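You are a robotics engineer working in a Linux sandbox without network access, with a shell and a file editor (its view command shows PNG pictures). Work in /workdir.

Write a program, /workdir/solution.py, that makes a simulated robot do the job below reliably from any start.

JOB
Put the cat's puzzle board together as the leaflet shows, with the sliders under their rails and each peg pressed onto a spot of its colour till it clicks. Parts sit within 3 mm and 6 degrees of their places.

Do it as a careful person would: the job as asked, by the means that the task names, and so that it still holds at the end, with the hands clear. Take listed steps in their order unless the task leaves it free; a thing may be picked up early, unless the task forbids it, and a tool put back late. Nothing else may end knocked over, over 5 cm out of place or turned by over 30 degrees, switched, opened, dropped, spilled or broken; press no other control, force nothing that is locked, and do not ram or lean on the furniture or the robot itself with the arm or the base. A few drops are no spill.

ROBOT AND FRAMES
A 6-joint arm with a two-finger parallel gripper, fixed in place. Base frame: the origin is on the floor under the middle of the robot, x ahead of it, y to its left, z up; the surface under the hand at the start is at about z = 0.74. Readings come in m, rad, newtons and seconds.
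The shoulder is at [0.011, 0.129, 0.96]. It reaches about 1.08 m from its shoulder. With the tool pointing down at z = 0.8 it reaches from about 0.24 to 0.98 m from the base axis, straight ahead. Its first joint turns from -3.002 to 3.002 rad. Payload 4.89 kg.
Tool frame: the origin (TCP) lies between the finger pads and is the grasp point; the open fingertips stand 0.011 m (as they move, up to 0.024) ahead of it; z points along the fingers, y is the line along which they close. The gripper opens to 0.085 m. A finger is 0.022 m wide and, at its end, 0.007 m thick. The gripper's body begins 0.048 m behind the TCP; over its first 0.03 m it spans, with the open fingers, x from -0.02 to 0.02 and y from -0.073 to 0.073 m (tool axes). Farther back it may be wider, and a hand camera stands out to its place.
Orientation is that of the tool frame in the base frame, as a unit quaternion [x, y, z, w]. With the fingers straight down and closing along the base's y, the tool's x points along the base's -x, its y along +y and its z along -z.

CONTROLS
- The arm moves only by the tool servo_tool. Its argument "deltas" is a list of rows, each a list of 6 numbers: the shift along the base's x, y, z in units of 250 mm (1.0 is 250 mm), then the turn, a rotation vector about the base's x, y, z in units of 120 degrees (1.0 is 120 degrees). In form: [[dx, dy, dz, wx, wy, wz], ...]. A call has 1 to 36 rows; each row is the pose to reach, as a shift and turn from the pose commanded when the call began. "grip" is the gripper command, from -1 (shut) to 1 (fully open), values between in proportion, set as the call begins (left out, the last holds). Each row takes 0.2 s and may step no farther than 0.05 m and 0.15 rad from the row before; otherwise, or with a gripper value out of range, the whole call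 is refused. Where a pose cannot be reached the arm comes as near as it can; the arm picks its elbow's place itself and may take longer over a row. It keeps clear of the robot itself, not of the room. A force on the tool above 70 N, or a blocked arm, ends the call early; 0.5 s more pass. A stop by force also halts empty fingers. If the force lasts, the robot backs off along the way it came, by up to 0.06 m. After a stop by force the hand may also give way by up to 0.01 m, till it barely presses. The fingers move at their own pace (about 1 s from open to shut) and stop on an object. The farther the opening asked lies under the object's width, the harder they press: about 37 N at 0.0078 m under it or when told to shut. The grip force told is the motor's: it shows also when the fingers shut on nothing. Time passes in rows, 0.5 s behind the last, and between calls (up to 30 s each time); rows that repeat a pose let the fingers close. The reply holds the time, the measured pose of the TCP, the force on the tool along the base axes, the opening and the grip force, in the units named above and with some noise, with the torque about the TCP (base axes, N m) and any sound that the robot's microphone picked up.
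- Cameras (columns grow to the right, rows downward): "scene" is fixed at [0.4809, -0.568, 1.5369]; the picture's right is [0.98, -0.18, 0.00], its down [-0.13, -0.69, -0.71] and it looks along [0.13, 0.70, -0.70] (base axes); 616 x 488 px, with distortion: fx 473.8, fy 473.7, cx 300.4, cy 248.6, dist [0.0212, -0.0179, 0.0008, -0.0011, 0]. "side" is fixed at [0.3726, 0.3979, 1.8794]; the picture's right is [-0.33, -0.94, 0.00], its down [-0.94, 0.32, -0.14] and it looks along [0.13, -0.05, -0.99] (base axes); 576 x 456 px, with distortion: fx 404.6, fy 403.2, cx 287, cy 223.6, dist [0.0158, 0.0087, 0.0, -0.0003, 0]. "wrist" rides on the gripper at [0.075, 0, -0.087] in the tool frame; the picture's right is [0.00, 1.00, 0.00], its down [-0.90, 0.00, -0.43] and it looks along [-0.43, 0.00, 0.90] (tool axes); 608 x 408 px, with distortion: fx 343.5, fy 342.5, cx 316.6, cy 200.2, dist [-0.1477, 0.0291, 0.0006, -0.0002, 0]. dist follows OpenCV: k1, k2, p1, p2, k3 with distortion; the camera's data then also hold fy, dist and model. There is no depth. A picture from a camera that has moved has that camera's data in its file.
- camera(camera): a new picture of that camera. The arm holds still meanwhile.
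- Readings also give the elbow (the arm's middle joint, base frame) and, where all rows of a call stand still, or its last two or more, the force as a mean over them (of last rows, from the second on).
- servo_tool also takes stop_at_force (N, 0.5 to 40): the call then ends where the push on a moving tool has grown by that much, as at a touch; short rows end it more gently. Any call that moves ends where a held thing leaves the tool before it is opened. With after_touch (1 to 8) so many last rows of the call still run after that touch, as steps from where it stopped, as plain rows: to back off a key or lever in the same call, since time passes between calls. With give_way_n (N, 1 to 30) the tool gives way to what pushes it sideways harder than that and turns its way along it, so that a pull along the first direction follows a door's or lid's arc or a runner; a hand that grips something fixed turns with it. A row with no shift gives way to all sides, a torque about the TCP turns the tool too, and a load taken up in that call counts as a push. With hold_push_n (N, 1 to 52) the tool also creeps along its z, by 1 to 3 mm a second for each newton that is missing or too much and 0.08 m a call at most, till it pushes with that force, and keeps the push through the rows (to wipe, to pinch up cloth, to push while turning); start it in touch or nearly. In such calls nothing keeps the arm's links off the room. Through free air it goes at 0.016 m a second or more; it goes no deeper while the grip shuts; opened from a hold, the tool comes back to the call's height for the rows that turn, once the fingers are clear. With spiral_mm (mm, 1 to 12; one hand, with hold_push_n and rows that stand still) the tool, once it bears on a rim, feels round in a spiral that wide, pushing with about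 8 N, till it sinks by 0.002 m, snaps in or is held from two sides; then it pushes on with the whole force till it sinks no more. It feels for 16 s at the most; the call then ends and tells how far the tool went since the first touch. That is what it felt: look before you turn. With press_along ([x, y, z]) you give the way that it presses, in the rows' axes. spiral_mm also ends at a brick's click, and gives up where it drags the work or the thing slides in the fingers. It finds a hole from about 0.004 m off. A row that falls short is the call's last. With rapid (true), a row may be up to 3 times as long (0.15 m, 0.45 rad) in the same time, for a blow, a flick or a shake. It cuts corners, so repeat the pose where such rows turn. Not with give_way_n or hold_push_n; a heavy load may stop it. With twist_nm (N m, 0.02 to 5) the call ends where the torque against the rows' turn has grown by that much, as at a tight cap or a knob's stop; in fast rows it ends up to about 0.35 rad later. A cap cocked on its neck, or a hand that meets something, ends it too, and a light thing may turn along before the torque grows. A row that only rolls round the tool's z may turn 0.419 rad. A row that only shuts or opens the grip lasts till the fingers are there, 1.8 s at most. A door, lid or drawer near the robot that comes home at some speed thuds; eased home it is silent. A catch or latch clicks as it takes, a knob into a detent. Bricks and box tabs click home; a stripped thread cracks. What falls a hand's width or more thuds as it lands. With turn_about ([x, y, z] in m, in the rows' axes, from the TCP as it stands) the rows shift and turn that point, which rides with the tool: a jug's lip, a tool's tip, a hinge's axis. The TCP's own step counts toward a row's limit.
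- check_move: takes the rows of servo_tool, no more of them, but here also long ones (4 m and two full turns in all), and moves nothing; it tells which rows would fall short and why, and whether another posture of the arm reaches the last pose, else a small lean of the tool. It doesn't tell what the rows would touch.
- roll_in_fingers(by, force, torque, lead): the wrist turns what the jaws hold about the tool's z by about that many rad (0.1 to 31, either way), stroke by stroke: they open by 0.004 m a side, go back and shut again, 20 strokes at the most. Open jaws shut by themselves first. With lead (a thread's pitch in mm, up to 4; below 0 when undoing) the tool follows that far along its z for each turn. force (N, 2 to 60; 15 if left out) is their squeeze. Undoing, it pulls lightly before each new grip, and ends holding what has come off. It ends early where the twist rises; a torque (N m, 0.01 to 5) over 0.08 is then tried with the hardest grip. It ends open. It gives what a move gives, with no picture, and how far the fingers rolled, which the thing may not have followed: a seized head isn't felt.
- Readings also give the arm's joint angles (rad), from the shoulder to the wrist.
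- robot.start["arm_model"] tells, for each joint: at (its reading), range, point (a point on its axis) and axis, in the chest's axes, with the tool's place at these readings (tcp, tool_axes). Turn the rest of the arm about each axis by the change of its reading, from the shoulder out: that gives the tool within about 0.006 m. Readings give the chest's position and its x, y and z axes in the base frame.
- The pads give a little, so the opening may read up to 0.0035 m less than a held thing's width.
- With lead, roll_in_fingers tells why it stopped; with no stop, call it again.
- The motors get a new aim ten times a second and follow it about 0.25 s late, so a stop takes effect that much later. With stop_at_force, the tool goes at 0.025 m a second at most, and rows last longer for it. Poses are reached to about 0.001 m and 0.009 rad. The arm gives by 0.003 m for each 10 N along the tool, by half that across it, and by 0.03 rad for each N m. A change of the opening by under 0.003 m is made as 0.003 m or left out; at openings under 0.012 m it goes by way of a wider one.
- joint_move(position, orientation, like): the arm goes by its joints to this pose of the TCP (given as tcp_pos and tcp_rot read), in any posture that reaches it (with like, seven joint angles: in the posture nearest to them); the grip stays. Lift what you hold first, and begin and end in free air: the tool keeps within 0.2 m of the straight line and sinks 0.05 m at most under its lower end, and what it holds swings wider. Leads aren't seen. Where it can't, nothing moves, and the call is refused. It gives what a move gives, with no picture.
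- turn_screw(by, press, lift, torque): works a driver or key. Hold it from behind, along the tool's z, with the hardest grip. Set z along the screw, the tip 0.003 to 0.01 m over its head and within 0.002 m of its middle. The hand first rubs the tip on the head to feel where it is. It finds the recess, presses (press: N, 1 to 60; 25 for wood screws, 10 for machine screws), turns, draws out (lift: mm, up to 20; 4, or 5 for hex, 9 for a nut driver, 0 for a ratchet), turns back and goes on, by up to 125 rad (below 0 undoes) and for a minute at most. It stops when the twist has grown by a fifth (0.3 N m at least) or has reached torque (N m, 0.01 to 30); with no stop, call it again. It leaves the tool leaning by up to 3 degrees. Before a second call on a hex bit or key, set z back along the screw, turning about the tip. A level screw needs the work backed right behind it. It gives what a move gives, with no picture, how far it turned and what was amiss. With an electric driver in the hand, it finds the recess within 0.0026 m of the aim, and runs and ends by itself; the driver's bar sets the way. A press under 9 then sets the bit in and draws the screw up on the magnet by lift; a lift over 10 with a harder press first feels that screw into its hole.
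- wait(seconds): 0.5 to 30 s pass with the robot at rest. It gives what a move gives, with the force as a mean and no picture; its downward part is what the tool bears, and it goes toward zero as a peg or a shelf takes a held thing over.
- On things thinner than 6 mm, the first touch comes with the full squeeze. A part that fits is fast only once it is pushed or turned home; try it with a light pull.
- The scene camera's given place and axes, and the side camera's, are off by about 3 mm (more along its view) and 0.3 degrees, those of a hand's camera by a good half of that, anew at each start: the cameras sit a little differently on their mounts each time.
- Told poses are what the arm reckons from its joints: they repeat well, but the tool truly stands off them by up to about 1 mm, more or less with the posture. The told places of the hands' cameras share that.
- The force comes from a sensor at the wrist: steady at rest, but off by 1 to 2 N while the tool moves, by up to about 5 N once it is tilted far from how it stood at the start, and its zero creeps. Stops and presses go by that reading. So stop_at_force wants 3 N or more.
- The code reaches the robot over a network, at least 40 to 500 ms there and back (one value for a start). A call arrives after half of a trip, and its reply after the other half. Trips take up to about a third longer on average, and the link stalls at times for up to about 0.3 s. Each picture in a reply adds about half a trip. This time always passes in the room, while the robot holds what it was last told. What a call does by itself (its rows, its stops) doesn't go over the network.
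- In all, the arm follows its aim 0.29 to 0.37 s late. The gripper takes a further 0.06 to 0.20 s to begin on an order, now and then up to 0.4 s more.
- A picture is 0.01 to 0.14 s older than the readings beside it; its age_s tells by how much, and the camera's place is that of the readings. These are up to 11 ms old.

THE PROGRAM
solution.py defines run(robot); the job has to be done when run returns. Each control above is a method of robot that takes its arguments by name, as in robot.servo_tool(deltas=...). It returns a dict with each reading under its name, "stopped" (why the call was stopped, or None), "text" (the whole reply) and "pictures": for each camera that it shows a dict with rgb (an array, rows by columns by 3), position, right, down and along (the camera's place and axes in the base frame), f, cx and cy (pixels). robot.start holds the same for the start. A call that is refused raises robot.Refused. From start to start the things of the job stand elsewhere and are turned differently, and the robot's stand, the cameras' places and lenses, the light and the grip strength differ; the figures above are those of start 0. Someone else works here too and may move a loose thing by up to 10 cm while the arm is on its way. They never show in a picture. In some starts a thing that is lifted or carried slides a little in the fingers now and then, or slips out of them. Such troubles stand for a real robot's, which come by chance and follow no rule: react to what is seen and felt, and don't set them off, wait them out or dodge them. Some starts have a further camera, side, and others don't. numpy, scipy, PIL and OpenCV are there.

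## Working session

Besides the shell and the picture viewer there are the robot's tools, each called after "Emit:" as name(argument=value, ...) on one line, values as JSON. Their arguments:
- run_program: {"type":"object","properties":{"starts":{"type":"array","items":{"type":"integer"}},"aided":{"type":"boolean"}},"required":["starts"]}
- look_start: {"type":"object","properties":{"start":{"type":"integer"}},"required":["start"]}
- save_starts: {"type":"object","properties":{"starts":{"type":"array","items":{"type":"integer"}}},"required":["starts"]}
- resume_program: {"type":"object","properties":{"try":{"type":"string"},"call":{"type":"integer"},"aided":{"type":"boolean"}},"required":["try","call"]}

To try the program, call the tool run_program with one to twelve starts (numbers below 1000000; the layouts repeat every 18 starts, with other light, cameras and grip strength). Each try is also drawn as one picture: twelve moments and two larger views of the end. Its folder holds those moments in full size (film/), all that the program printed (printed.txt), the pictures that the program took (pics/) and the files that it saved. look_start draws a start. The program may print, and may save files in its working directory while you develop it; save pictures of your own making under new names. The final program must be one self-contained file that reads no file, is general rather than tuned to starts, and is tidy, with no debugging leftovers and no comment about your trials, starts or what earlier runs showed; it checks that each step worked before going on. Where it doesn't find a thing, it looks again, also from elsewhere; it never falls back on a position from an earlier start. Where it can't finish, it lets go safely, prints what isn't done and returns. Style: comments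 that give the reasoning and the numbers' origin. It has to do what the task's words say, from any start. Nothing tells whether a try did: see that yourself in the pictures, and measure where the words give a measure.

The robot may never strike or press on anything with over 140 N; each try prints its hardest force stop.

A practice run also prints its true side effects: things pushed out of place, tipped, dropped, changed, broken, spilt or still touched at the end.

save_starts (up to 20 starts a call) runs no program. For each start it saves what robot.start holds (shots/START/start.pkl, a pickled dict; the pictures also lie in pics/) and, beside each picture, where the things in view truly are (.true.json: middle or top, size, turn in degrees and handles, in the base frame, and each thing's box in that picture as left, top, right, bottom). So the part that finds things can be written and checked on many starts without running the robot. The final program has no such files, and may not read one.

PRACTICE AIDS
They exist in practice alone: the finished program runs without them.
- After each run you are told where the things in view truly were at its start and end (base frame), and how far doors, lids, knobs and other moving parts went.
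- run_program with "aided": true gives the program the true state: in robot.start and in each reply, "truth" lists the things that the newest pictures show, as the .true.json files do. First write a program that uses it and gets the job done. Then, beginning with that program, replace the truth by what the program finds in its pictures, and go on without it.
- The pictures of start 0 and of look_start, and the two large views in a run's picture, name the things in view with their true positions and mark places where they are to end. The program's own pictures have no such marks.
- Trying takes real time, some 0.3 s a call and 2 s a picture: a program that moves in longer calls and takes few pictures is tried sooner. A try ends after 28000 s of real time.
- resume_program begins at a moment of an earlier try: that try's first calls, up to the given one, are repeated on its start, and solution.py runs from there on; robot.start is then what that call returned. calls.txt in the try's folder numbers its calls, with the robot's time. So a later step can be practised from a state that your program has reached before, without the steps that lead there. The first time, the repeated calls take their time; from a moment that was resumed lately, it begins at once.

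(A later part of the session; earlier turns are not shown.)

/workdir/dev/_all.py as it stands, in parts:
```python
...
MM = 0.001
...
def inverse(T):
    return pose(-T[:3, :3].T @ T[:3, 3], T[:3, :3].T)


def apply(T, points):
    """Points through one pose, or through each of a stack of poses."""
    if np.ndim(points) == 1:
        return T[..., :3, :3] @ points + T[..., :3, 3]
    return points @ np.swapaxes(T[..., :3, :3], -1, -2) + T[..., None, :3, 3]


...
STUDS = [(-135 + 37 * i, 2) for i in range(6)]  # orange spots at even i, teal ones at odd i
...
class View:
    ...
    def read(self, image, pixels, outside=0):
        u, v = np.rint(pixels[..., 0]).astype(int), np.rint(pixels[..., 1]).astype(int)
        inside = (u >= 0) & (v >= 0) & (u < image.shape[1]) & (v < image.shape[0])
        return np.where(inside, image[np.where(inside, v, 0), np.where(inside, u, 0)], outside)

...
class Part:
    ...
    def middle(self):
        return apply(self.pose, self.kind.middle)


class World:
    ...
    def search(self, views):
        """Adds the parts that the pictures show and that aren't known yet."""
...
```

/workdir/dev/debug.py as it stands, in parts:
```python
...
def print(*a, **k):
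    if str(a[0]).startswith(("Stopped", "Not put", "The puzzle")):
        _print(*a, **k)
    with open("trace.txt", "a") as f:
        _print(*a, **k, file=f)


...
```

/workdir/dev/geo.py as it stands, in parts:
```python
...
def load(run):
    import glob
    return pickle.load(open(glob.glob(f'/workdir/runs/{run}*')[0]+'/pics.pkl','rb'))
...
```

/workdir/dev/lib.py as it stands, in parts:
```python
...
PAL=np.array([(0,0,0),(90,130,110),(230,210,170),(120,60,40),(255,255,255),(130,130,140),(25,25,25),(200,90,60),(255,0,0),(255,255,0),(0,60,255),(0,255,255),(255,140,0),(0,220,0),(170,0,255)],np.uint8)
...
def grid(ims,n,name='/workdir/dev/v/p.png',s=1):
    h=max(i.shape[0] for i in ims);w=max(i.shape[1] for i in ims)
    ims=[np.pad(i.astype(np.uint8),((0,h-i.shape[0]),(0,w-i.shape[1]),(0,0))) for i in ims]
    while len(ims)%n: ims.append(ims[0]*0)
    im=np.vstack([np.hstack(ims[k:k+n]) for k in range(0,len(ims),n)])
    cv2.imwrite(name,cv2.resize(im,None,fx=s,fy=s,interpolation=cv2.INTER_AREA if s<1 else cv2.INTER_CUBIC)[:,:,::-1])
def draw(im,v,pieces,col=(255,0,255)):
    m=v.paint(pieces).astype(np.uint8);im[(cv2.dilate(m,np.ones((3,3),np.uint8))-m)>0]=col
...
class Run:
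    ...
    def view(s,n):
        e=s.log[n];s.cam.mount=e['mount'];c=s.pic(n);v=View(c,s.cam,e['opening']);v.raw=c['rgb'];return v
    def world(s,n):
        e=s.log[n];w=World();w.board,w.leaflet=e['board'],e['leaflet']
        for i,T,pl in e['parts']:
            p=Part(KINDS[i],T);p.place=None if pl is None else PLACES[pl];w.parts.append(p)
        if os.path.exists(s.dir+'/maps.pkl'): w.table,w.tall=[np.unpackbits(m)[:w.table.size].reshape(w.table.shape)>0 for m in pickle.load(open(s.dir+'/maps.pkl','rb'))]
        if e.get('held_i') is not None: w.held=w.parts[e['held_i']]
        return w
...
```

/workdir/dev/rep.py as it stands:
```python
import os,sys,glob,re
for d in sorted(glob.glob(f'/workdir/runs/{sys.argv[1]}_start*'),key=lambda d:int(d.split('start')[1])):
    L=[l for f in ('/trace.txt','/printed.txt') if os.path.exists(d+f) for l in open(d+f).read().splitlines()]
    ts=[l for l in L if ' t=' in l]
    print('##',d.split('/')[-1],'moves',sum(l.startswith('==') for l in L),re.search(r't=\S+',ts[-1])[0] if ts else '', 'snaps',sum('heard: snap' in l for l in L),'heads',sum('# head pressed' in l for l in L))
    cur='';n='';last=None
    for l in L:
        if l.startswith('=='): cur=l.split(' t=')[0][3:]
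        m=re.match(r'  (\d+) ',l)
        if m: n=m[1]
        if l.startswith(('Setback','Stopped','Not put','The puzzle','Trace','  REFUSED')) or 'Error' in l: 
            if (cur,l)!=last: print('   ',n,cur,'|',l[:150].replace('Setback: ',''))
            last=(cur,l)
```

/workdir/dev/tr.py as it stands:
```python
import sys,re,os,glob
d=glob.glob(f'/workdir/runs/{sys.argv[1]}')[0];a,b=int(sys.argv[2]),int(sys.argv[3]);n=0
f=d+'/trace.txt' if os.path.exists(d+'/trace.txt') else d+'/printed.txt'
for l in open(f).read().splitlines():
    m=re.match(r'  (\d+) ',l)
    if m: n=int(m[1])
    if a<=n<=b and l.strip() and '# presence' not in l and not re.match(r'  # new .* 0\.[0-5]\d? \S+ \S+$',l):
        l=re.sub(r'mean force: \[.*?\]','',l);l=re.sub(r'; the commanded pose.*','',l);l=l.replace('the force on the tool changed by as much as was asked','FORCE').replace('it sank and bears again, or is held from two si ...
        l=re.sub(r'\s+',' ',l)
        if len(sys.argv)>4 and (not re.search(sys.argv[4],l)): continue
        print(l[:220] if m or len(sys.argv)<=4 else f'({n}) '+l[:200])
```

```bash
cd /workdir/dev; python tr.py 009_start13 215 310 | grep -v 'rows [0-9]* {grip: 1.0}' | cut -c1-190
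```

```text
 215 t=468.4 rows 2 p=[714.8 -70.3 865.9] F=[0.1, -0.2, 0.2] o=85.3/0.0 
 216 picture
 218 picture
 # board d=[ 0.2 -0.2 0. ] r=[ 0. 0. -0.] 0.99 447.0
== teal peg t=473.1 call 218 cost 5.7 w 22 tilt 3>0 last False at [ 599. -473. 753.]
 220 t=479.5 rows 2 p=[ 611.4 -472.1 839. ] F=[-0.1, -0.3, 0.3] o=85.3/0.1 
 221 picture
 # pick teal peg d=[-0. -1.3 0. ] r=[ 0.4 -0.1 2.1]
 222 t=482.4 rows 1 {grip: -0.25} p=[ 611.3 -472.1 839. ] F=[0.0, 0.0, 0.3] o=31.9/0.1 
 223 t=483.8 rows 2 p=[ 609.7 -477.2 790.5] F=[0.4, 0.1, 0.7] o=31.9/0.0 
 224 t=485.9 rows 5 {saf: 7} p=[ 610. -477.4 769.5] F=[0.3, 0.3, 0.2] o=31.9/0.0 
 225 t=487.7 rows 1 {grip: -1.0} p=[ 610. -477.4 769.6] F=[0.1, 0.2, 0.9] o=21.7/46.6 
 226 t=489.2 rows 2 p=[ 610. -477.2 801.4] F=[0.2, -0.3, 0.0] o=21.7/46.9 
 227 t=491.7 rows 7 p=[ 622.1 -294. 809.3] F=[0.0, -0.1, 0.0] o=21.7/46.5 
 228 t=493.1 rows 2 p=[ 622.1 -294.2 799.9] F=[0.0, 0.5, 0.5] o=21.7/46.5 
 229 picture
 # TRUE held teal peg d=[ 85.2 147.9 0.7] in tool [ 44.4 164.8 -0.7] tilt 0 for 100
 230 t=495.6 rows 8 {saf: 5} p=[ 622. -294.6 792.5] F=[0.5, -0.5, 1.2] o=21.7/46.4 row 4: FORCE
 # down d=[-0.3 -0.3 22.9] r=[-0. 0. -0.]
 231 t=497.0 rows 1 {grip: -0.21} p=[ 621.9 -294.5 792.4] F=[0.2, -0.3, 0.3] o=34.1/0.1 
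 232 t=498.6 rows 2 p=[ 622.4 -294.3 817.7] F=[0.2, -0.3, 0.2] o=34.4/0.1 
== teal peg t=498.6 call 232 cost 3.5 w 22 tilt 50>50 last False at [ 614. -286. 753.]
 233 t=501.1 rows 2 p=[ 622.2 -294.4 865.6] F=[-0.3, 0.2, -0.2] o=34.4/0.0 
 235 t=506.5 rows 3 p=[ 672.5 -343.3 809.7] F=[1.3, -2.2, -0.7] o=85.3/0.0 
 236 picture
 # gone teal peg at [ 614.2 -286.2 752.9] tilt 100 0.44
Setback: the teal peg is no longer where it was
 237 t=509.9 rows 6 p=[ 661.4 -337.4 910.5] F=[1.0, -2.3, -1.0] o=85.3/0.0 
 239 picture
 241 picture
 243 picture
 # board d=[-0.2 -0.1 0. ] r=[ 0. 0. -0.] 0.98 875.0
 # judge stop pin d=[ 0.2 -0.4 0.2] r=[ 0. 0. -0.] 0.63 0.16
 # judge blue slider d=[ 0.6 -0.8 0. ] r=[0. 0. 0.] 0.81 0.58
 # judge yellow slider d=[ 0.8 -1.4 0. ] r=[0. 0. 0.] 0.73 0.76
 # judge red slider d=[ 1. -0.6 0. ] r=[0. 0. 0.] 0.89 1.04
 245 picture
 247 picture
 249 picture
 # new teal peg at [ 619.4 -292.4 754.2] tilt 6 0.65 0.84 1.0
== teal peg t=535.0 call 249 cost 0.3 w 22 tilt 6>0 last True at [ 619. -292. 754.]
 251 picture
 # pick teal peg d=[-0.5 1.4 0. ] r=[ 0.2 -0.4 0. ]
 252 t=542.8 rows 1 {grip: -0.25} p=[ 614.8 -283.2 856. ] F=[0.1, 0.3, 0.6] o=31.6/0.0 
 253 t=544.2 rows 2 p=[ 617.6 -287.9 813.1] F=[-0.3, 0.4, 0.6] o=31.6/0.1 
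 254 t=546.5 rows 6 {saf: 7} p=[ 617.6 -288.1 785.7] F=[0.3, 0.1, 0.5] o=31.6/0.1 
 255 t=548.5 rows 1 {grip: -1.0} p=[ 617.5 -288.6 785.8] F=[-0.1, 0.3, 0.7] o=22.0/46.7 
 256 t=549.7 rows 1 p=[ 617.5 -288.7 804.8] F=[0.4, 0.5, 0.2] o=22.0/46.9 
 257 t=552.6 rows 9 p=[727.6 -2.2 869.6] F=[0.0, 0.1, 0.5] o=22.0/46.8 
 258 t=554.3 rows 3 p=[727.7 -2.6 834.4] F=[0.2, 0.1, 0.2] o=22.0/46.8 
 259 picture
 # TRUE held teal peg d=[ -16.4 -147.4 -38.6] in tool [ 1.1 -148.3 38.6] tilt 0 for 0
 # board d=[-0.1 -0. 0. ] r=[0. 0. 0.] 0.98 217.0
 260 t=556.4 rows 1 p=[727.7 -2.6 834.5] F=[-0.4, -0.2, 0.6] o=22.0/46.6 
 261 t=558.4 rows 10 {saf: 6} p=[727.8 -2.5 820.1] F=[0.0, 0.4, 0.6] o=22.0/46.7 row 5: FORCE
 # touch d=[ 0.3 -0.1 24.3] r=[ 0. -0. -0.]
 262 t=570.0 rows 10 {hold_push_n: 15, spiral_mm: 3} p=[722.8 -0.2 814.6] F=[-1.1, 0.0, 1.1] o=21.7/47.1 | went: [-0.005, 0.0022, -0.0056] | row 10: SANK
 # pushed d=[-4.7 2.2 18.8] r=[ 1.3 0.6 -0.1]
 263 t=572.7 rows 7 {saf: 40} p=[723.4 -0.1 802.2] F=[-1.1, 0.9, 2.6] o=21.1/46.6 row 7: FORCE
 # pressed False d=[-4.1 2.3 6.4] r=[ 1.3 0.6 -0.1]
 264 t=574.3 rows 1 {grip: -0.22} p=[723.4 -0.3 801.5] F=[-0.2, 0.5, 0.5] o=32.9/0.0 
 265 t=575.8 rows 2 p=[723.3 -0. 826.1] F=[-0.4, 0.4, -0.2] o=32.9/0.0 
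 266 t=577.1 rows 1 p=[727.6 -3. 846.8] F=[-0.4, 0.2, 0.0] o=32.9/0.0 
 267 t=579.0 rows 1 {grip: -1.0} p=[727.8 -3. 846.6] F=[-0.1, 0.2, -0.1] o=0.0/37.4 
 268 t=581.2 rows 6 {saf: 6} p=[727.3 -2.9 817.5] F=[0.0, -0.1, 0.6] o=0.0/37.1 
 # head d=[-0.2 0. -4.7] r=[0. 0. 0.]
 # head pressed False d=[-0.2 0. -4.7] r=[0. 0. 0.]
 269 t=582.6 rows 2 p=[727.4 -2.7 842.1] F=[0.0, 0.0, 0.0] o=0.0/37.4 
 270 t=584.0 rows 1 p=[727.6 -3. 864.6] F=[-0.2, 0.0, 0.6] o=0.0/37.3 
 272 t=588.0 rows 2 p=[722.6 2.5 865.6] F=[0.3, 0.3, 0.4] o=84.9/0.0 
 273 picture
 275 picture
 # board d=[0.1 0.1 0. ] r=[ 0. 0. -0.1] 0.98 487.0
Setback: the teal peg doesnt sit in its place
 276 t=595.4 rows 4 p=[722.9 -7.4 940.1] F=[-0.3, 0.1, -0.1] o=84.9/0.1 
 278 picture
 280 picture
 282 picture
 # board d=[-0.3 -0.1 0. ] r=[0. 0. 0.1] 1.0 889.0
 # judge stop pin d=[0.1 0.2 0.6] r=[ 0. 0. -0.] 0.66 0.58
 # judge blue slider d=[-0.2 -0.5 0. ] r=[0. 0. 0.] 0.74 -0.23
 # judge yellow slider d=[ 0.6 -1. 0. ] r=[0. 0. 0.] 0.82 0.57
 # judge red slider d=[ 0.8 -0.6 0. ] r=[0. 0. 0.] 0.92 0.79
 284 picture
 286 picture
 288 picture
 # board d=[0. 0.2 0. ] r=[ 0. 0. -0.] 1.0 827.0
 # judge stop pin d=[0. 0.1 0.4] r=[ 0. 0. -0.] 0.53 0.41
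 # judge blue slider d=[ 0.1 -0.3 0. ] r=[0. 0. 0.] 0.64 0.13
 # judge yellow slider d=[ 0.6 -1. 0. ] r=[0. 0. 0.] 0.96 0.61
 # judge red slider d=[ 0.9 -0.6 0. ] r=[0. 0. 0.] 0.98 0.91
 # gone teal peg at [727.3 -2.4 764. ] tilt 0 0.92
 289 t=622.5 rows 7 p=[ 691.4 -61.8 1079.8] F=[-0.2, 0.2, -0.2] o=84.9/0.1 
 291 picture
 293 picture
 295 picture
 297 picture
 299 picture
 301 picture
Setback: no teal peg can be found
 302 t=649.3 rows 1 p=[ 703.8 128.8 1079.8] F=[0.1, 0.0, 0.1] o=84.9/0.1 
 304 picture
 306 picture
 308 picture
 # board d=[ 0.2 -0.1 0. ] r=[0. 0. 0.] 0.99 868.0
 # judge stop pin d=[ 0. -0.3 0.3] r=[0. 0. 0.] 0.62 0.29
 # judge blue slider d=[ 0.6 -0.7 0. ] r=[0. 0. 0.] 0.76 0.61
 # judge yellow slider d=[ 0.8 -1.4 0. ] r=[0. 0. 0.] 0.78 0.76
 # judge red slider d=[ 1.1 -0.7 0. ] r=[0. 0. 0.] 0.9 1.05
 310 picture
```

```bash
cd /workdir/dev; python - <<'E'
from lib import *
R=Run('009_start13')
ns=[229,236,251,259,273,275,284,286,288]
grid([R.view(n).raw for n in ns],3,s=0.8)
for n in ns:
    print(n,[ (t['centre'],t.get('tilt')) for t in R.log[n]['truth'] if 'teal' in t['name']])
E
cat ../runs/009_start13/printed.txt | tail -20
```

```text
229 [([0.711, -0.15, 0.781], 0)]
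236 [([0.711, -0.15, 0.781], 0)]
251 [([0.711, -0.15, 0.781], 0)]
259 [([0.711, -0.15, 0.781], 0)]
273 [([0.712, -0.15, 0.781], 0)]
275 [([0.712, -0.15, 0.781], 0)]
284 [([0.712, -0.15, 0.781], 0)]
286 [([0.712, -0.15, 0.781], 0)]
288 [([0.712, -0.15, 0.781], 0)]
Stopped: too many setbacks
Not put in: teal peg, orange peg, orange peg, orange peg, upright, upright, upright, purple drum, green drum, cup, cup, cover, cover
```

View /workdir/dev/v/p.png

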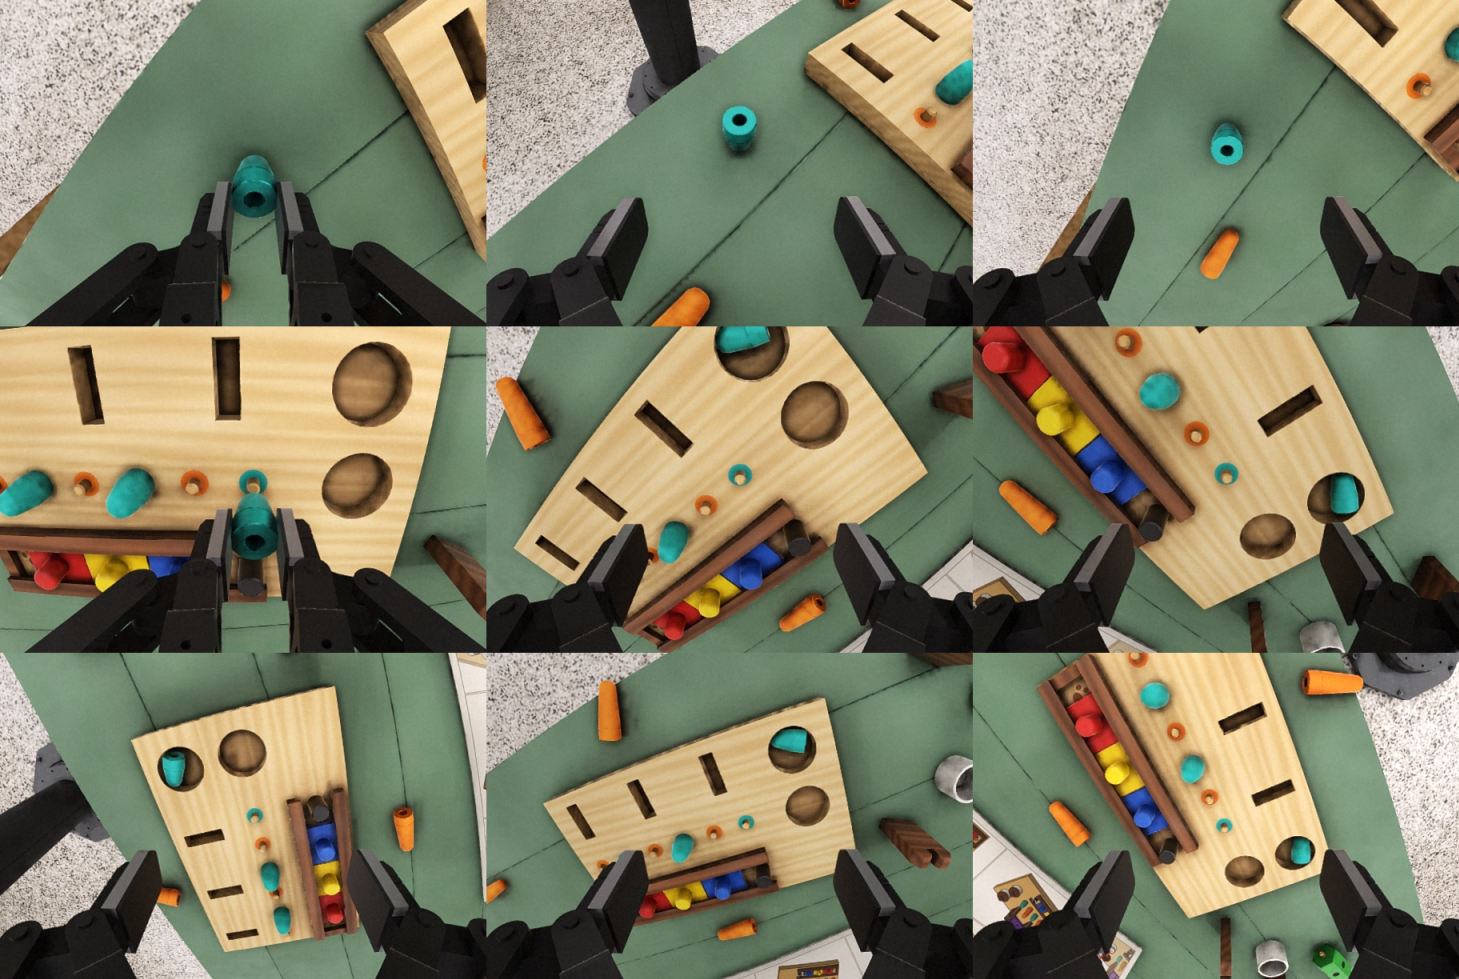

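```bash
cd /workdir/dev; python tr.py 009_start12 365 760 '==|Setback|gone|# new|# pick|# down|force|FORCE|grip: -1' | cut -c1-170 | head -120
```

```text
 366 t=630.3 rows 1 {grip: -1.0} p=[ 710.2 -417.6 780.4] F=[0.2, -0.2, 0.3] o=20.8/37.8 | stops so far: 1, the hardest at 70 N
 372 t=639.5 rows 10 {saf: 6} p=[767.6 -2.4 814.3] F=[0.0, 0.1, -0.6] o=20.8/37.9 stops so far: 1, the hardest at 70 N | row 8: FORCE
(383) == orange peg t=661.4 call 383 cost 5.7 w 22 tilt 36>36 last False at [ 931. -453. 752.]
(386)  # gone orange peg at [ 930.4 -453.4 751.8] tilt 94 0.38
(386)  # new orange peg at [ 930.2 -452.9 751.8] tilt 94 0.6 0.73 1.0
(386) Setback: the orange peg is no longer where it was
(399)  # new orange peg at [ 930.8 -453.4 751.8] tilt 94 0.98 0.96 1.0
(399) == orange peg t=690.5 call 399 cost 5.7 w 22 tilt 36>36 last False at [ 931. -453. 752.]
(402)  # gone orange peg at [ 930.4 -453.3 751.8] tilt 94 0.4
(402)  # new orange peg at [ 930.3 -453.1 751.8] tilt 94 0.61 0.71 1.0
(402) Setback: the orange peg is no longer where it was
(415) == orange peg t=722.4 call 415 cost 5.9 w 22 tilt 36>36 last False at [ 931. -453. 752.]
(418)  # gone orange peg at [ 930.6 -452.9 751.8] tilt 94 0.35
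(418) Setback: the orange peg is no longer where it was
(431)  # new upright at [ 892.3 -738.1 717.5] tilt 88 0.6 0.95 1.0
(431)  # new orange peg at [ 930.9 -453.4 751.8] tilt 94 0.97 0.96 1.0
(431) == orange peg t=752.6 call 431 cost 5.8 w 22 tilt 36>36 last False at [ 931. -453. 752.]
(434)  # gone orange peg at [ 930.5 -453.1 751.8] tilt 94 0.38
(434) Setback: the orange peg is no longer where it was
(447)  # new orange peg at [ 930.8 -453.3 751.8] tilt 94 0.99 0.92 1.0
(447) == orange peg t=782.8 call 447 cost 5.9 w 22 tilt 36>36 last False at [ 931. -453. 752.]
(450)  # gone orange peg at [ 930.1 -453.3 751.8] tilt 94 0.35
(450)  # new orange peg at [ 930.1 -453.1 751.8] tilt 94 0.61 0.72 1.0
(450) Setback: the orange peg is no longer where it was
(463) == orange peg t=814.8 call 463 cost 5.9 w 22 tilt 36>36 last False at [ 931. -453. 752.]
(466)  # gone orange peg at [ 930.6 -453.3 751.8] tilt 94 0.35
(466)  # new orange peg at [ 930.5 -453.1 751.8] tilt 94 0.63 0.72 1.0
(466) Setback: the orange peg is no longer where it was
(479) == orange peg t=846.1 call 479 cost 5.9 w 22 tilt 36>36 last False at [ 931. -453. 752.]
(482)  # gone orange peg at [ 930.3 -453.3 751.8] tilt 94 0.4
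(482)  # new orange peg at [ 930.1 -453.1 751.8] tilt 94 0.61 0.72 1.0
(482) Setback: the orange peg is no longer where it was
(495) == orange peg t=875.6 call 495 cost 5.9 w 22 tilt 36>36 last False at [ 931. -453. 752.]
(498)  # gone orange peg at [ 930.4 -453.2 751.8] tilt 94 0.35
(498)  # new orange peg at [ 930.5 -453.1 751.8] tilt 94 0.63 0.73 1.0
(498) Setback: the orange peg is no longer where it was
(511) == orange peg t=904.9 call 511 cost 5.9 w 22 tilt 36>36 last False at [ 931. -453. 752.]
(514)  # gone orange peg at [ 930.7 -453.2 751.8] tilt 94 0.38
(514)  # new orange peg at [ 930.5 -453. 751.8] tilt 94 0.62 0.72 1.0
(514) Setback: the orange peg is no longer where it was
(527)  # new upright at [ 873.8 -701.4 746.9] tilt 90 0.6 0.91 0.0
(527) == orange peg t=934.0 call 527 cost 5.9 w 22 tilt 36>36 last False at [ 931. -454. 752.]
(530)  # gone orange peg at [ 930.7 -452.9 751.8] tilt 94 0.33
(530) Setback: the orange peg is no longer where it was
(543)  # new orange peg at [ 930.9 -453.6 751.8] tilt 94 1.0 0.97 1.0
(543) == orange peg t=965.2 call 543 cost 5.9 w 22 tilt 36>36 last False at [ 931. -454. 752.]
(546)  # gone orange peg at [ 930.4 -452.9 751.8] tilt 94 0.33
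(546)  # new orange peg at [ 930.3 -452.8 751.8] tilt 94 0.65 0.72 1.0
(546) Setback: the orange peg is no longer where it was
(559)  # new upright at [ 965.4 -732.5 722.3] tilt 90 0.63 0.96 1.0
(559) == orange peg t=996.9 call 559 cost 5.9 w 22 tilt 36>36 last False at [ 931. -454. 752.]
(562)  # pick orange peg d=[-1.1 0.3 0. ] r=[-0.1 -0. -1.3]
 566 t=1010.2 rows 1 {grip: -1.0} p=[ 930.8 -453.4 768.8] F=[-0.5, 1.7, -1.8] o=0.0/30.2 | stops so far: 1, the hardest at 70 N
(567) Setback: the jaws didnt get the orange peg
(580)  # gone orange peg at [ 929.9 -453.2 751.8] tilt 94 1.0
(580)  # new orange peg at [ 869.3 -466.5 751.8] tilt 94 1.0 0.98 1.0
(580) == orange peg t=1034.4 call 580 cost 5.5 w 22 tilt 16>16 last False at [ 869. -467. 752.]
(583)  # pick orange peg d=[-0.5 -0.1 0. ] r=[-0. -0. -0.]
 587 t=1047.4 rows 1 {grip: -1.0} p=[ 877.4 -463.4 768.5] F=[0.1, 1.0, -0.3] o=22.0/37.9 | stops so far: 1, the hardest at 70 N
(591)  # new upright at [ 730.9 -687.9 761.8] tilt 90 0.6 0.91 0.0
 592 t=1056.8 rows 8 {saf: 5} p=[ 709.9 -398.2 768.4] F=[0.3, -0.5, 0.6] o=22.0/38.0 stops so far: 1, the hardest at 70 N | row 8: FORCE
(592)  # down d=[-0.1 0. -0.1] r=[ 0. 0. -0.]
```

```bash
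cd /workdir/dev; python rep.py 009 | sed -n '/start12/,/start13/p' | cut -c1-150;  grep -n -B6 -A3 "70 N" ../runs/009_start12/trace.txt | head -24 | cut -c1-260; python - <<'E'
from lib import *
R=Run('009_start12')
v=R.view(386);w=R.world(386)
p=min(w.parts,key=lambda p:np.linalg.norm(p.middle[:2]-[.93,-.45]))
im=v.raw.copy();draw(im,v,p.pieces)
last=sorted(R.log)[-8:]
grid([im,PAL[v.labels]]+[R.view(n).raw for n in last[:4]],2)
print(last,R.log[last[-1]]['truth'])
E
```

```text
## 009_start12 moves 31 t=1062.9 snaps 5 heads 1
    65 yellow slider | the yellow slider doesn't sit in its place
    386 orange peg | the orange peg is no longer where it was
    567 orange peg | the jaws didn't get the orange peg
    594 orange peg | Stopped: too many setbacks
    595 orange peg | Not put in: orange peg, upright, upright, upright, purple drum, green drum, cup, cup, cover, cover
    595 orange peg | Stopped: too many setbacks
    595 orange peg | Not put in: orange peg, upright, upright, upright, purple drum, green drum, cup, cup, cover, cover
## 009_start13 moves 13 t=1238.5 snaps 2 heads 1
356-  226 t=390.5 rows 2  p=[766.5 -38.9 808.5] F=[0.3, -0.1, -0.2] o=33.2/0.1 
357-  227 t=391.5 rows 1  p=[767.3 -39.3 821.5] F=[0.1, 0.1, -0.4] o=33.2/0.1 
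358-  228 t=392.4 rows 1  p=[765.  -39.4 847.3] F=[0.3, -0.2, 0.0] o=33.2/0.1 
359-  229 t=394.0 rows 1 {'grip': -1.0} p=[765.  -39.4 847.3] F=[0.1, -0.2, -0.1] o=0.0/27.4 mean force: [0.23, -0.11, -0.13]
360-  230 t=396.1 rows 7 {'stop_at_force': 6} p=[765.1 -39.3 827. ] F=[0.6, 0.4, 1.1] o=0.0/27.7 stopped in row 7: the force on the tool changed by as much as was asked; the commanded pose now lies on the row's line, as far along as the tool got
361-  # head  d=[ 0.7 -0.1  4.8] r=[0. 0. 0.]
362:  231 t=397.5 rows 10 {'hold_push_n': 52} p=[765.1 -39.6 821.7] F=[0.0, 0.5, 2.6] o=0.0/27.6 mean force: [-0.61, 0.46, 11.87] | heard: snap | stops so far: 1, the hardest at 70 N | stopped in row 4: the force on the tool passed its limit at 70 N (the readi
363-  # head pressed True d=[ 0.7 -0.4 -0.5] r=[0. 0. 0.]
364:  232 t=398.6 rows 2  p=[765.2 -39.6 846.1] F=[-0.1, 0.1, -0.3] o=0.0/27.2 stops so far: 1, the hardest at 70 N
365:  233 t=399.6 rows 1  p=[764.9 -39.5 864.2] F=[-0.1, -0.4, -0.2] o=0.0/27.7 stops so far: 1, the hardest at 70 N
366:  234 t=402.0 rows 8 {'grip': 1.0} p=[760.7 -34.  868.4] F=[-0.3, -0.2, 0.1] o=85.2/0.0 stops so far: 1, the hardest at 70 N
367:  235 t=403.4 rows 2  p=[760.3 -34.  865.5] F=[0.1, 0.2, -0.1] o=85.2/0.1 stops so far: 1, the hardest at 70 N
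368-  236 picture
369:  237 t=407.3 rows 15 {'grip': 1.0} p=[760.3 -44.4 865.4] F=[0.4, 0.2, -0.1] o=85.2/0.1 stops so far: 1, the hardest at 70 N
370-  238 picture
371-  # board  d=[-0.1  0.1  0. ] r=[ 0.  0. -0.] 1.0 601.0
372-  # presence teal peg [100. 100.]
373-
374-== teal peg t=407.3 call 238 cost 5.9 w 22 tilt 11>10 last False at [ 927. -298.  753.]
375:  239 t=410.8 rows 9 {'grip': 1.0} p=[ 919.2 -295.   856.9] F=[-0.1, 1.3, -0.3] o=85.2/0.1 stops so far: 1, the hardest at 70 N
376:  240 t=412.0 rows 2  p=[ 919.5 -294.6  837.8] F=[-0.3, 0.8, -0.3] o=85.2/0.0 stops so far: 1, the hardest at 70 N
377-  241 picture
378-  # pick teal peg d=[ 0.4  0.3 -0. ] r=[-0.1 -0.1 -0.8]
379:  242 t=414.0 rows 1 {'grip': -0.25} p=[ 919.4 -294.6  837.9] F=[-0.4, 0.7, -0.3] o=32.4/0.1 mean force: [-0.37, 0.68, -0.28] | stops so far: 1, the hardest at 70 N
[570, 572, 574, 576, 578, 580, 583, 591] [{'name': 'puzzle board', 'centre': [0.76, -0.063, 0.758], 'size': [0.32, 0.2, 0.035], 'yaw': -95.0, 'tilt': 0, 'foot_top_z': [0.74, 0.775]}, {'name': 'red slider', 'centre': [0.706, 0.045, 0.777], 'size': [0.05, 0.04, 0.026], 'yaw': 85.0, 'tilt': 0, 'foot_top_z': [0.764, 0.79]}, {'name': 'yellow slider', 'centre': [0.702, -0.005, 0.777], 'size': [0.05, 0.04, 0.026], 'yaw': 84.0, 'tilt': 0, 'foot_top_z': [0.764, 0.79]}, {'name': 'blue slider', 'centre': [0.697, -0.055, 0.777], 'size': [0.05, 0.04, 0.026], 'yaw': -96.0, 'tilt': 0, 'foot_top_z': [0.764, 0.79]}, {'name': 'stop pin', 'centre': [0.692, -0.105, 0.768], 'size': [0.018, 0.018, 0.042], 'yaw': 119.0, 'tilt': 0, 'foot_top_z': [0.747, 0.789]}, {'name': 'notched upright', 'centre': [0.752, 0.313, 0.782], 'size': [0.014, 0.044, 0.085], 'yaw': 24.0, 'tilt': 0, 'foot_top_z': [0.74, 0.825]}, {'name': 'notched upright', 'centre': [0.641, 0.264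, 0.782], 'size': [0.014, 0.044, 0.085], 'yaw': -173.0, 'tilt': 0, 'foot_top_z': [0.74, 0.825]}, {'name': 'notched upright', 'centre': [0.594, 0.375, 0.782], 'size': [0.014, 0.044, 0.085], 'yaw': -173.0, 'tilt': 0, 'foot_top_z': [0.74, 0.825]}, {'name': 'green treat drum', 'centre': [0.699, 0.164, 0.759], 'size': [0.079, 0.044, 0.038], 'yaw': -89.0, 'tilt': 0, 'foot_top_z': [0.74, 0.778]}, {'name': 'purple treat drum', 'centre': [0.96, 0.298, 0.759], 'size': [0.079, 0.044, 0.038], 'yaw': 82.0, 'tilt': 0, 'foot_top_z': [0.74, 0.778]}, {'name': 'treat cup', 'centre': [0.77, 0.231, 0.758], 'size': [0.046, 0.045, 0.036], 'yaw': -24.0, 'tilt': 0, 'foot_top_z': [0.74, 0.776]}, {'name': 'cup cover', 'centre': [0.689, -0.305, 0.755], 'size': [0.05, 0.05, 0.03], 'yaw': -28.0, 'tilt': 0, 'foot_top_z': [0.74, 0.77]}, {'name': 'treat cup', 'centre': [0.941, 0.172, 0.758], 'size': [0.046, 0.045, 0.036], 'yaw': -28.0, 'tilt': 0, 'foot_top_z': [0.74, 0.776]}, {'name': 'cup cover', 'centre': [0.595, -0.419, 0.755], 'size': [0.05, 0.05, 0.03], 'yaw': 136.0, 'tilt': 0, 'foot_top_z': [0.74, 0.77]}, {'name': 'tall orange peg', 'centre': [0.776, 0.072, 0.794], 'size': [0.022, 0.022, 0.058], 'yaw': -132.0, 'tilt': 4, 'foot_top_z': [0.764, 0.824]}, {'name': 'short teal peg', 'centre': [0.764, -0.04, 0.781], 'size': [0.022, 0.022, 0.034], 'yaw': 176.0, 'tilt': 0, 'foot_top_z': [0.764, 0.798]}]
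```

View /workdir/dev/v/p.png

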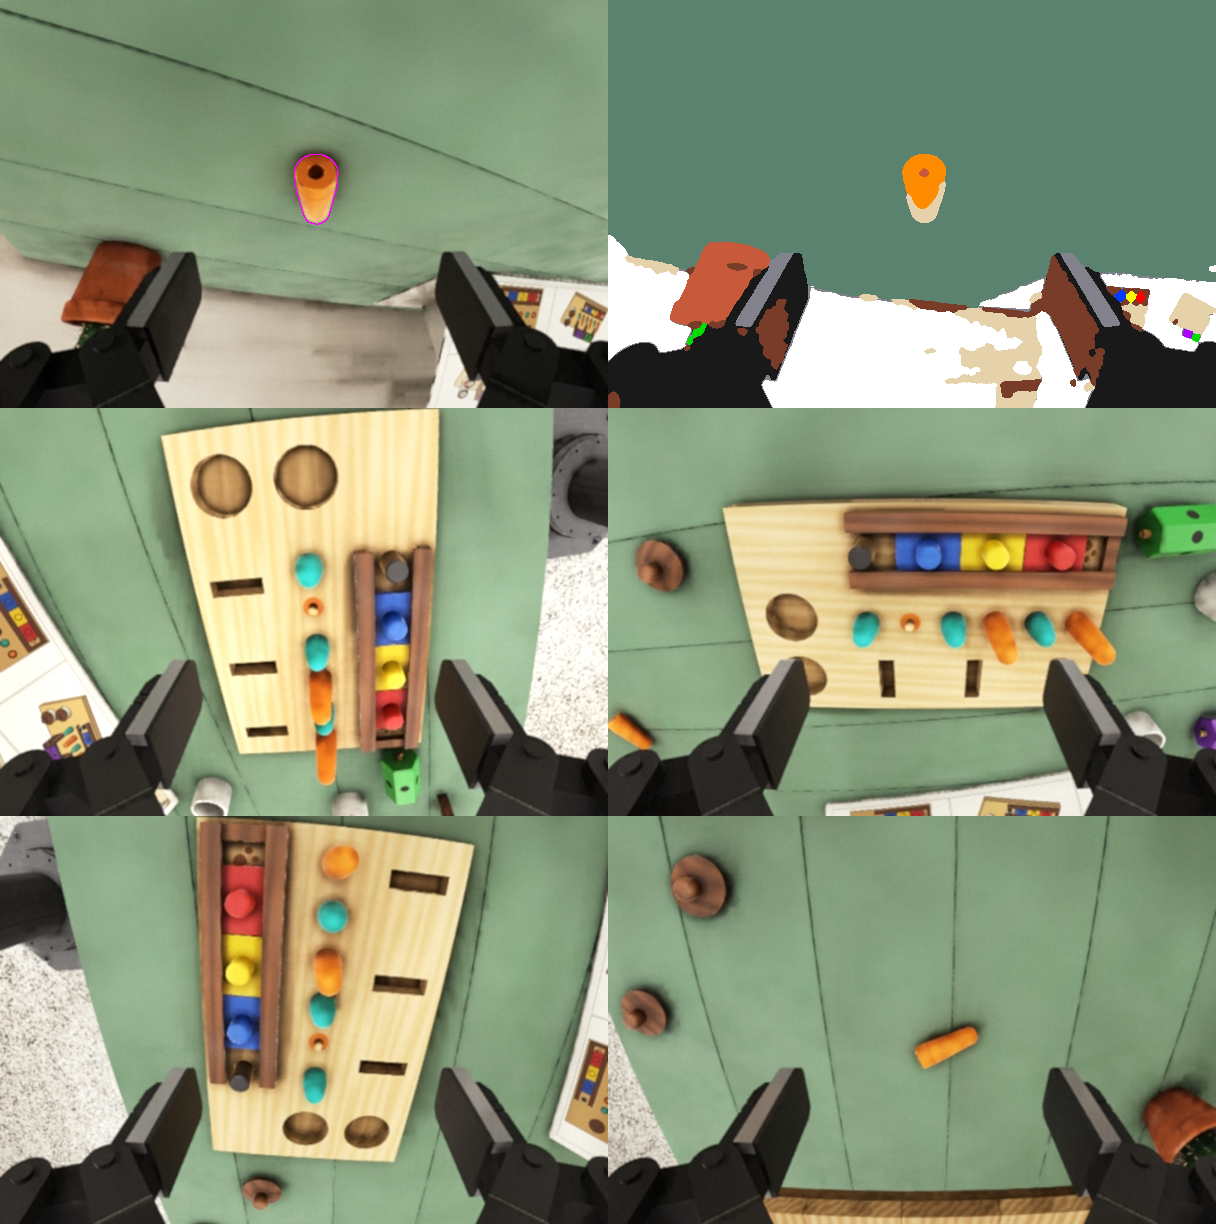

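```bash
cd /workdir/dev; cat > t8.py <<'E'
from lib import *
np.set_printoptions(precision=1)
for d in sorted(glob.glob(f'/workdir/runs/{sys.argv[1]}_start*')):
    if not os.path.exists(d+'/log.pkl'): continue
    L=pickle.load(open(d+'/log.pkl','rb'))
    seen={}
    for e in L:
        for t in e['truth'] or []:
            if 'peg' in t['name'] and abs(t['foot_top_z'][0]-0.764)<0.003 and t['tilt']<30:
                c=apply(inverse(e['board']),np.array(t['centre']))/MM
                j=np.linalg.norm(np.array(STUDS)-c[:2],axis=1).argmin()
                seen[int(j)]=(t['tilt'],t['centre'][2])
    print(d[-11:],seen,[(t['name'],t['tilt']) for t in L[-1]['truth'] or [] if t['tilt'] and 'drum' not in t['name'] and 'peg' not in t['name']])
E
python t8.py '00[89]'; cat ../runs/009_start0/printed.txt; ls ../runs/009_start0/film; tail -5 ../runs/009_start0/calls.txt
```

```text
/008_start0 {5: (0, 0.781), 2: (0, 0.794)} [('treat cup', 90)]
/008_start1 {1: (0, 0.781), 2: (1, 0.793)} []
008_start11 {} [('puzzle board', 7), ('red slider', 7), ('yellow slider', 7), ('blue slider', 7), ('stop pin', 69)]
008_start14 {3: (0, 0.781), 0: (4, 0.794)} [('notched upright', 90)]
008_start15 {3: (0, 0.781), 0: (0, 0.793)} []
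/008_start3 {1: (0, 0.781), 0: (0, 0.793)} []
/008_start4 {1: (0, 0.781)} []
/008_start7 {3: (1, 0.782), 2: (0, 0.793)} []
/008_start8 {1: (0, 0.781), 0: (0, 0.793)} []
/008_start9 {1: (0, 0.781), 4: (0, 0.793)} []
/009_start0 {5: (0, 0.781), 2: (0, 0.793)} []
009_start10 {1: (1, 0.782), 0: (0, 0.793)} [('notched upright', 1), ('notched upright', 2)]
009_start11 {5: (0, 0.781), 2: (0, 0.793)} [('notched upright', 2)]
009_start12 {3: (0, 0.781), 0: (4, 0.794)} []
009_start13 {1: (0, 0.781)} []
009_start14 {3: (0, 0.781), 0: (2, 0.794)} []
009_start16 {5: (0, 0.781), 0: (1, 0.793)} []
/009_start2 {5: (0, 0.781), 0: (1, 0.793)} []
/009_start4 {1: (0, 0.781), 2: (0, 0.793)} []
/009_start5 {3: (0, 0.781), 0: (2, 0.793)} []
/009_start6 {3: (0, 0.781), 4: (0, 0.793)} []
/009_start8 {1: (0, 0.781), 0: (1, 0.793)} []
The puzzle is put together.
00_0s.png
01_61s.png
02_114s.png
03_161s.png
04_227s.png
05_316s.png
06_493s.png
07_680s.png
08_842s.png
09_989s.png
10_1221s.png
11_1420s.png
705 1411.0 s servo_tool
706 1411.3 s camera
707 1415.3 s servo_tool
708 1415.7 s camera
709 1419.9 s servo_tool
```

```bash
cd /workdir/dev; python - <<'E'
import re,glob
for d in sorted(glob.glob('/workdir/runs/00[89]_start*')):
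    try: L=open(d+'/trace.txt').read().splitlines()
    except: L=open(d+'/printed.txt').read().splitlines()
    cur=''
    out=[];k=0
    for l in L:
        if l.startswith('=='): 
            cur=l
            if 'orange peg' in l and 'last True' in l: out.append('\n'+d.split('/')[-1][2:]+' '+re.search(r'call (\d+)',l)[1]+' '+re.search(r'tilt (\S+)',l)[1])
        elif 'orange peg' in cur and 'last True' in cur:
            if 'TRUE held' in l:
                v=np.array if 0 else None
                m=re.search(r'in tool \[(.*?)\] tilt (\d+)',l)
                if max(abs(float(x)) for x in m[1].split())<30: out.append('T['+' '.join(m[1].split())+'] '+m[2])
            elif re.search(r'# (touch|pushed|pressed|head)',l): out.append(re.sub(r'\s+',' ',l.strip()[2:].split(' r=')[0]).replace('d=',''))
            elif 'snap' in l and 'KEYS' not in l: out.append('SNAP')
    print(' '.join(out))
E
```

```text
8_start0 319 0>0 touch [-0.6 -0.2 6.2] pushed [-0.1 0.8 4.3] SNAP pressed True [-0.2 0.1 -0.2] 
8_start0 372 0>0 
8_start0 389 0>0 T[1.2 -0.2 0.2] 0 touch [-0.8 0. 9.4] pushed [1.8 2.9 4.3] SNAP pressed True [1.4 2.7 0.4] 
8_start0 427 0>0 touch [-0.2 -0.2 10.1] pushed [1.9 3.2 4.6] pressed False [1.7 3.5 1.3] head [0.8 0.2 1.2] head pressed False [ 1.9 -1.4 0.7] SNAP

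8_start1 371 0>0 touch [-0.1 0.4 6. ] pushed [-1.7 0.3 4.8] SNAP pressed True [-1.7 -0.5 0.1] 
8_start1 446 0>0 T[0.2 -0.4 0.] 0 touch [-0.1 0.4 9.1] pushed [-0.9 0.3 4.5] SNAP pressed True [-0.6 -0.5 -0.5] 
8_start1 485 0>0 touch [ 0. -0.2 6. ] pushed [-0.6 -1.2 4.8] SNAP pressed True [-0.3 -0.8 -0.4]


8_start14 274 0>0 T[0.5 0. 2.1] 0 touch [-0. 0.2 7.1] SNAP pushed [-0.3 1.2 2.2] 
8_start14 310 0>0 touch [-0.1 0.5 9.2] pushed [2.2 0.8 7.6] SNAP pressed True [1.8 0.3 2.2] 
8_start14 363 0>0 touch [-0.1 0.5 6. ] pushed [-1.9 -0.5 5.3] SNAP pressed True [-1.1 -0.3 -0.6]

8_start15 340 0>0 T[-0.4 -0.6 0.3] 1 touch [ 0.6 -0.2 5.8] pushed [-2.1 0.5 4.3] SNAP pressed True [-1.9 0.5 -0.5] 
8_start15 395 0>0 touch [ 0.9 -0.1 6.1] pushed [1.8 0.5 5. ] SNAP pressed True [ 1.8 -0.3 -0.1] 
8_start15 448 0>0 touch [0.4 0.3 4.8] pushed [-1.3 -0.1 2.4] SNAP pressed True [-0.8 -0.2 0.2]

8_start3 296 0>0 T[1.1 -0.4 -0.2] 0 touch [0. 0.3 5.5] pushed [-2.2 -1.5 4.3] SNAP pressed True [-1.5 -1.6 -0.3] 
8_start3 348 0>0 touch [ 0.6 -0.1 6.5] pushed [0.6 1.2 5. ] SNAP pressed True [ 0.9 0.1 -0.3] 
8_start3 427 0>0 touch [0.3 0. 6. ] pushed [-0.7 -0.8 3.9] SNAP pressed True [-0.3 -0.3 0. ]


8_start7 288 0>0 touch [-0.4 -0.5 9.3] pushed [-3.1 -1.7 4.8] SNAP pressed True [-2.2 -2.1 -0.5] 
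8_start7 341 0>0 T[0.2 -0.1 0.1] 0 touch [-0.5 -0.5 9.9] pushed [ 0.5 -0.1 4.4] SNAP pressed True [ 0.1 -0.1 -0.4] 
8_start7 381 0>0 
8_start7 398 0>0 touch [-0.2 -0.2 6.5] pushed [-2.8 -0.3 5.1] SNAP pressed True [-1.7 -0.7 -0.2]

8_start8 302 0>0 T[0.2 -0.1 0.5] 0 touch [ 0.1 -0.6 5.8] pushed [-2.2 0.5 4.9] SNAP pressed True [-2.1 -0.1 -0.3] 
8_start8 351 0>0 touch [ 0. -0.5 5.9] pushed [-2.4 0.5 4.6] SNAP pressed True [-1.9 0.5 -0.6]

8_start9 326 0>0 touch [-0.7 0.3 9.4] SNAP pushed [-0.4 0.5 -0.1] 
8_start9 365 0>0 touch [-0.2 0.6 4.8] SNAP pushed [-2.4 1.4 0.3] 
8_start9 402 0>0 T[1.4 0.3 -0.3] 0 touch [-0.5 -0.5 9.5] pushed [0.5 0. 4.9] SNAP pressed True [-0.1 0.2 -0.7]

9_start0 376 0>0 touch [-0.3 -0.4 6.2] pushed [-1.9 -1. 4.4] SNAP pressed True [-0.8 -1.4 -0.3] 
9_start0 417 0>0 T[1.2 -0.4 -0.1] 0 touch [-0.3 0.8 9.5] pushed [-2.3 1.4 4.4] SNAP pressed True [-1.6 1. -0.1] 
9_start0 478 0>0 touch [-0.7 0.4 11. ] pushed [-3.2 0.9 6.6] SNAP pressed True [-2.7 1.5 1.1]

9_start10 361 0>0 T[-0.2 0.1 0.9] 0 touch [ 0. -0.2 7.6] pushed [-2.6 -0.6 6.3] SNAP pressed True [-2. 0.2 0.9] 
9_start10 416 0>0 touch [-0.2 -0.6 9.8] pushed [-1. -1.3 4.8] SNAP pressed True [-0.3 -1.3 -0.2] 
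9_start10 456 0>0 touch [-0.7 -0.5 9.2] pushed [ 0.6 -0.3 4.5] SNAP pressed True [ 0.2 -0.6 -0.4]

9_start11 275 0>0 touch [-0.6 -0.5 9.5] pushed [-2.6 0.8 5.1] SNAP pressed True [-2.5 0.1 -0.4] 
9_start11 346 0>0 T[-0.5 0. -0.4] 0 touch [-0.2 -0.7 9.4] pushed [-1.5 0.5 4.7] SNAP pressed True [-0.7 -0.7 -0.6] 
9_start11 400 0>0 touch [ 0.4 -0. 9.7] pushed [-0.2 -0.2 4.7] SNAP pressed True [-0.7 -0.8 -0.7]

9_start12 321 0>0 T[-0.3 -0.2 0.1] 0 touch [ 0.2 -0.3 5.2] SNAP pushed [1.1 0.1 0.6] 
9_start12 358 0>0 touch [0.5 0.1 9.9] pushed [-0.6 -0.4 3.9] SNAP pressed True [-0.1 -0.3 -0.2]


9_start14 308 0>0 T[-0.1 0.4 -0.2] 0 touch [-0. 0.1 5.2] SNAP pushed [0.5 2. 1.1] 
9_start14 345 0>0 touch [0.3 0.7 6.2] pushed [-1.7 2.3 4.6] SNAP pressed True [-1.6 1.7 0.1] 
9_start14 399 0>0 touch [0. 0.3 6.3] pushed [0.8 0.5 5.1] SNAP pressed True [ 0.5 0.5 -0.5]

9_start16 292 0>0 T[-1.1 0.2 0.2] 0 touch [0.3 0.1 8.1] pushed [1.8 1.1 4.3] SNAP pressed True [ 1.6 0.9 -0. ] 
9_start16 330 0>0 touch [0.6 0.1 6.7] pushed [-0. 1. 5.] SNAP pressed True [0.1 0.6 0.1] 
9_start16 369 0>0 touch [0.4 0.3 6.8] pushed [0.9 1.2 5.3] SNAP pressed True [ 0.9 1. -0.5]

9_start2 392 0>0 T[-0.6 0.5 -0.1] 0 touch [ 0.4 -0.4 6.3] pushed [ 4.4 -3.1 4.8] SNAP pressed True [ 4.4 -3.6 0.2] 
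9_start2 447 0>0 touch [ 0.4 -0.6 6.6] pushed [ 4.4 -2.4 4.9] SNAP pressed True [ 4.3 -3.4 -0.3] 
9_start2 486 0>0 touch [ 0.5 -0.3 5. ] SNAP pushed [0.2 1. 0.4]

9_start4 291 0>0 touch [-0. 0. 6.1] pushed [ 0.1 -2.2 4.7] SNAP pressed True [-0.2 -2.1 -0.4] 
9_start4 330 0>0 T[1.5 -0.3 -0.1] 0 touch [-0.2 -0.2 6.4] pushed [0.3 1. 4.8] SNAP pressed True [ 0.4 0.4 -0.4] 
9_start4 369 0>0 touch [-0.3 -0. 6.1] pushed [0.1 1.3 4.6] SNAP pressed True [ 0.2 0.6 -0.1]

9_start5 296 0>0 T[0.5 -0.7 0.3] 0 touch [0. 0.2 6. ] pushed [-3.5 1.2 4.6] SNAP pressed True [-3.3 0.8 -0.2] 
9_start5 335 0>0 touch [-0.1 -0.3 5.9] pushed [ 2. -2.5 4.4] SNAP pressed True [ 1.7 -2. -0.1] 
9_start5 375 0>0 touch [-0.3 -0.4 6.7] SNAP pushed [2.6 0.2 2.2]

9_start6 318 0>0 touch [ 0.5 -0.5 9.8] pushed [1.2 0.5 4.7] SNAP pressed True [ 0.7 0.7 -0.1] 
9_start6 360 0>0 touch [0.1 0. 6.4] pushed [-1.1 -1. 4.7] SNAP pressed True [-0.5 -0.9 0. ] 
9_start6 414 0>0 T[1.7 0.1 -0.1] 0 touch [ 0.4 -0.3 6.2] pushed [-2.9 -0.7 4.6] SNAP pressed True [-2.1 -0.7 -0.3]

9_start8 319 0>0 T[0.1 -0.6 0.2] 0 touch [ 0.4 -0.1 6.3] pushed [-2.7 1.5 4.9] SNAP pressed True [-2.6 1.1 -0.2] 
9_start8 359 0>0 touch [ 0.2 -0.2 6.1] pushed [-1.3 1.3 4.8] SNAP pressed True [-1. 0.7 0.2] 
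9_start8 399 0>0 touch [-0.3 -0.4 9.3] pushed [0.9 2.1 5.3] SNAP pressed True [ 1.4 0.9 -0.1]
```

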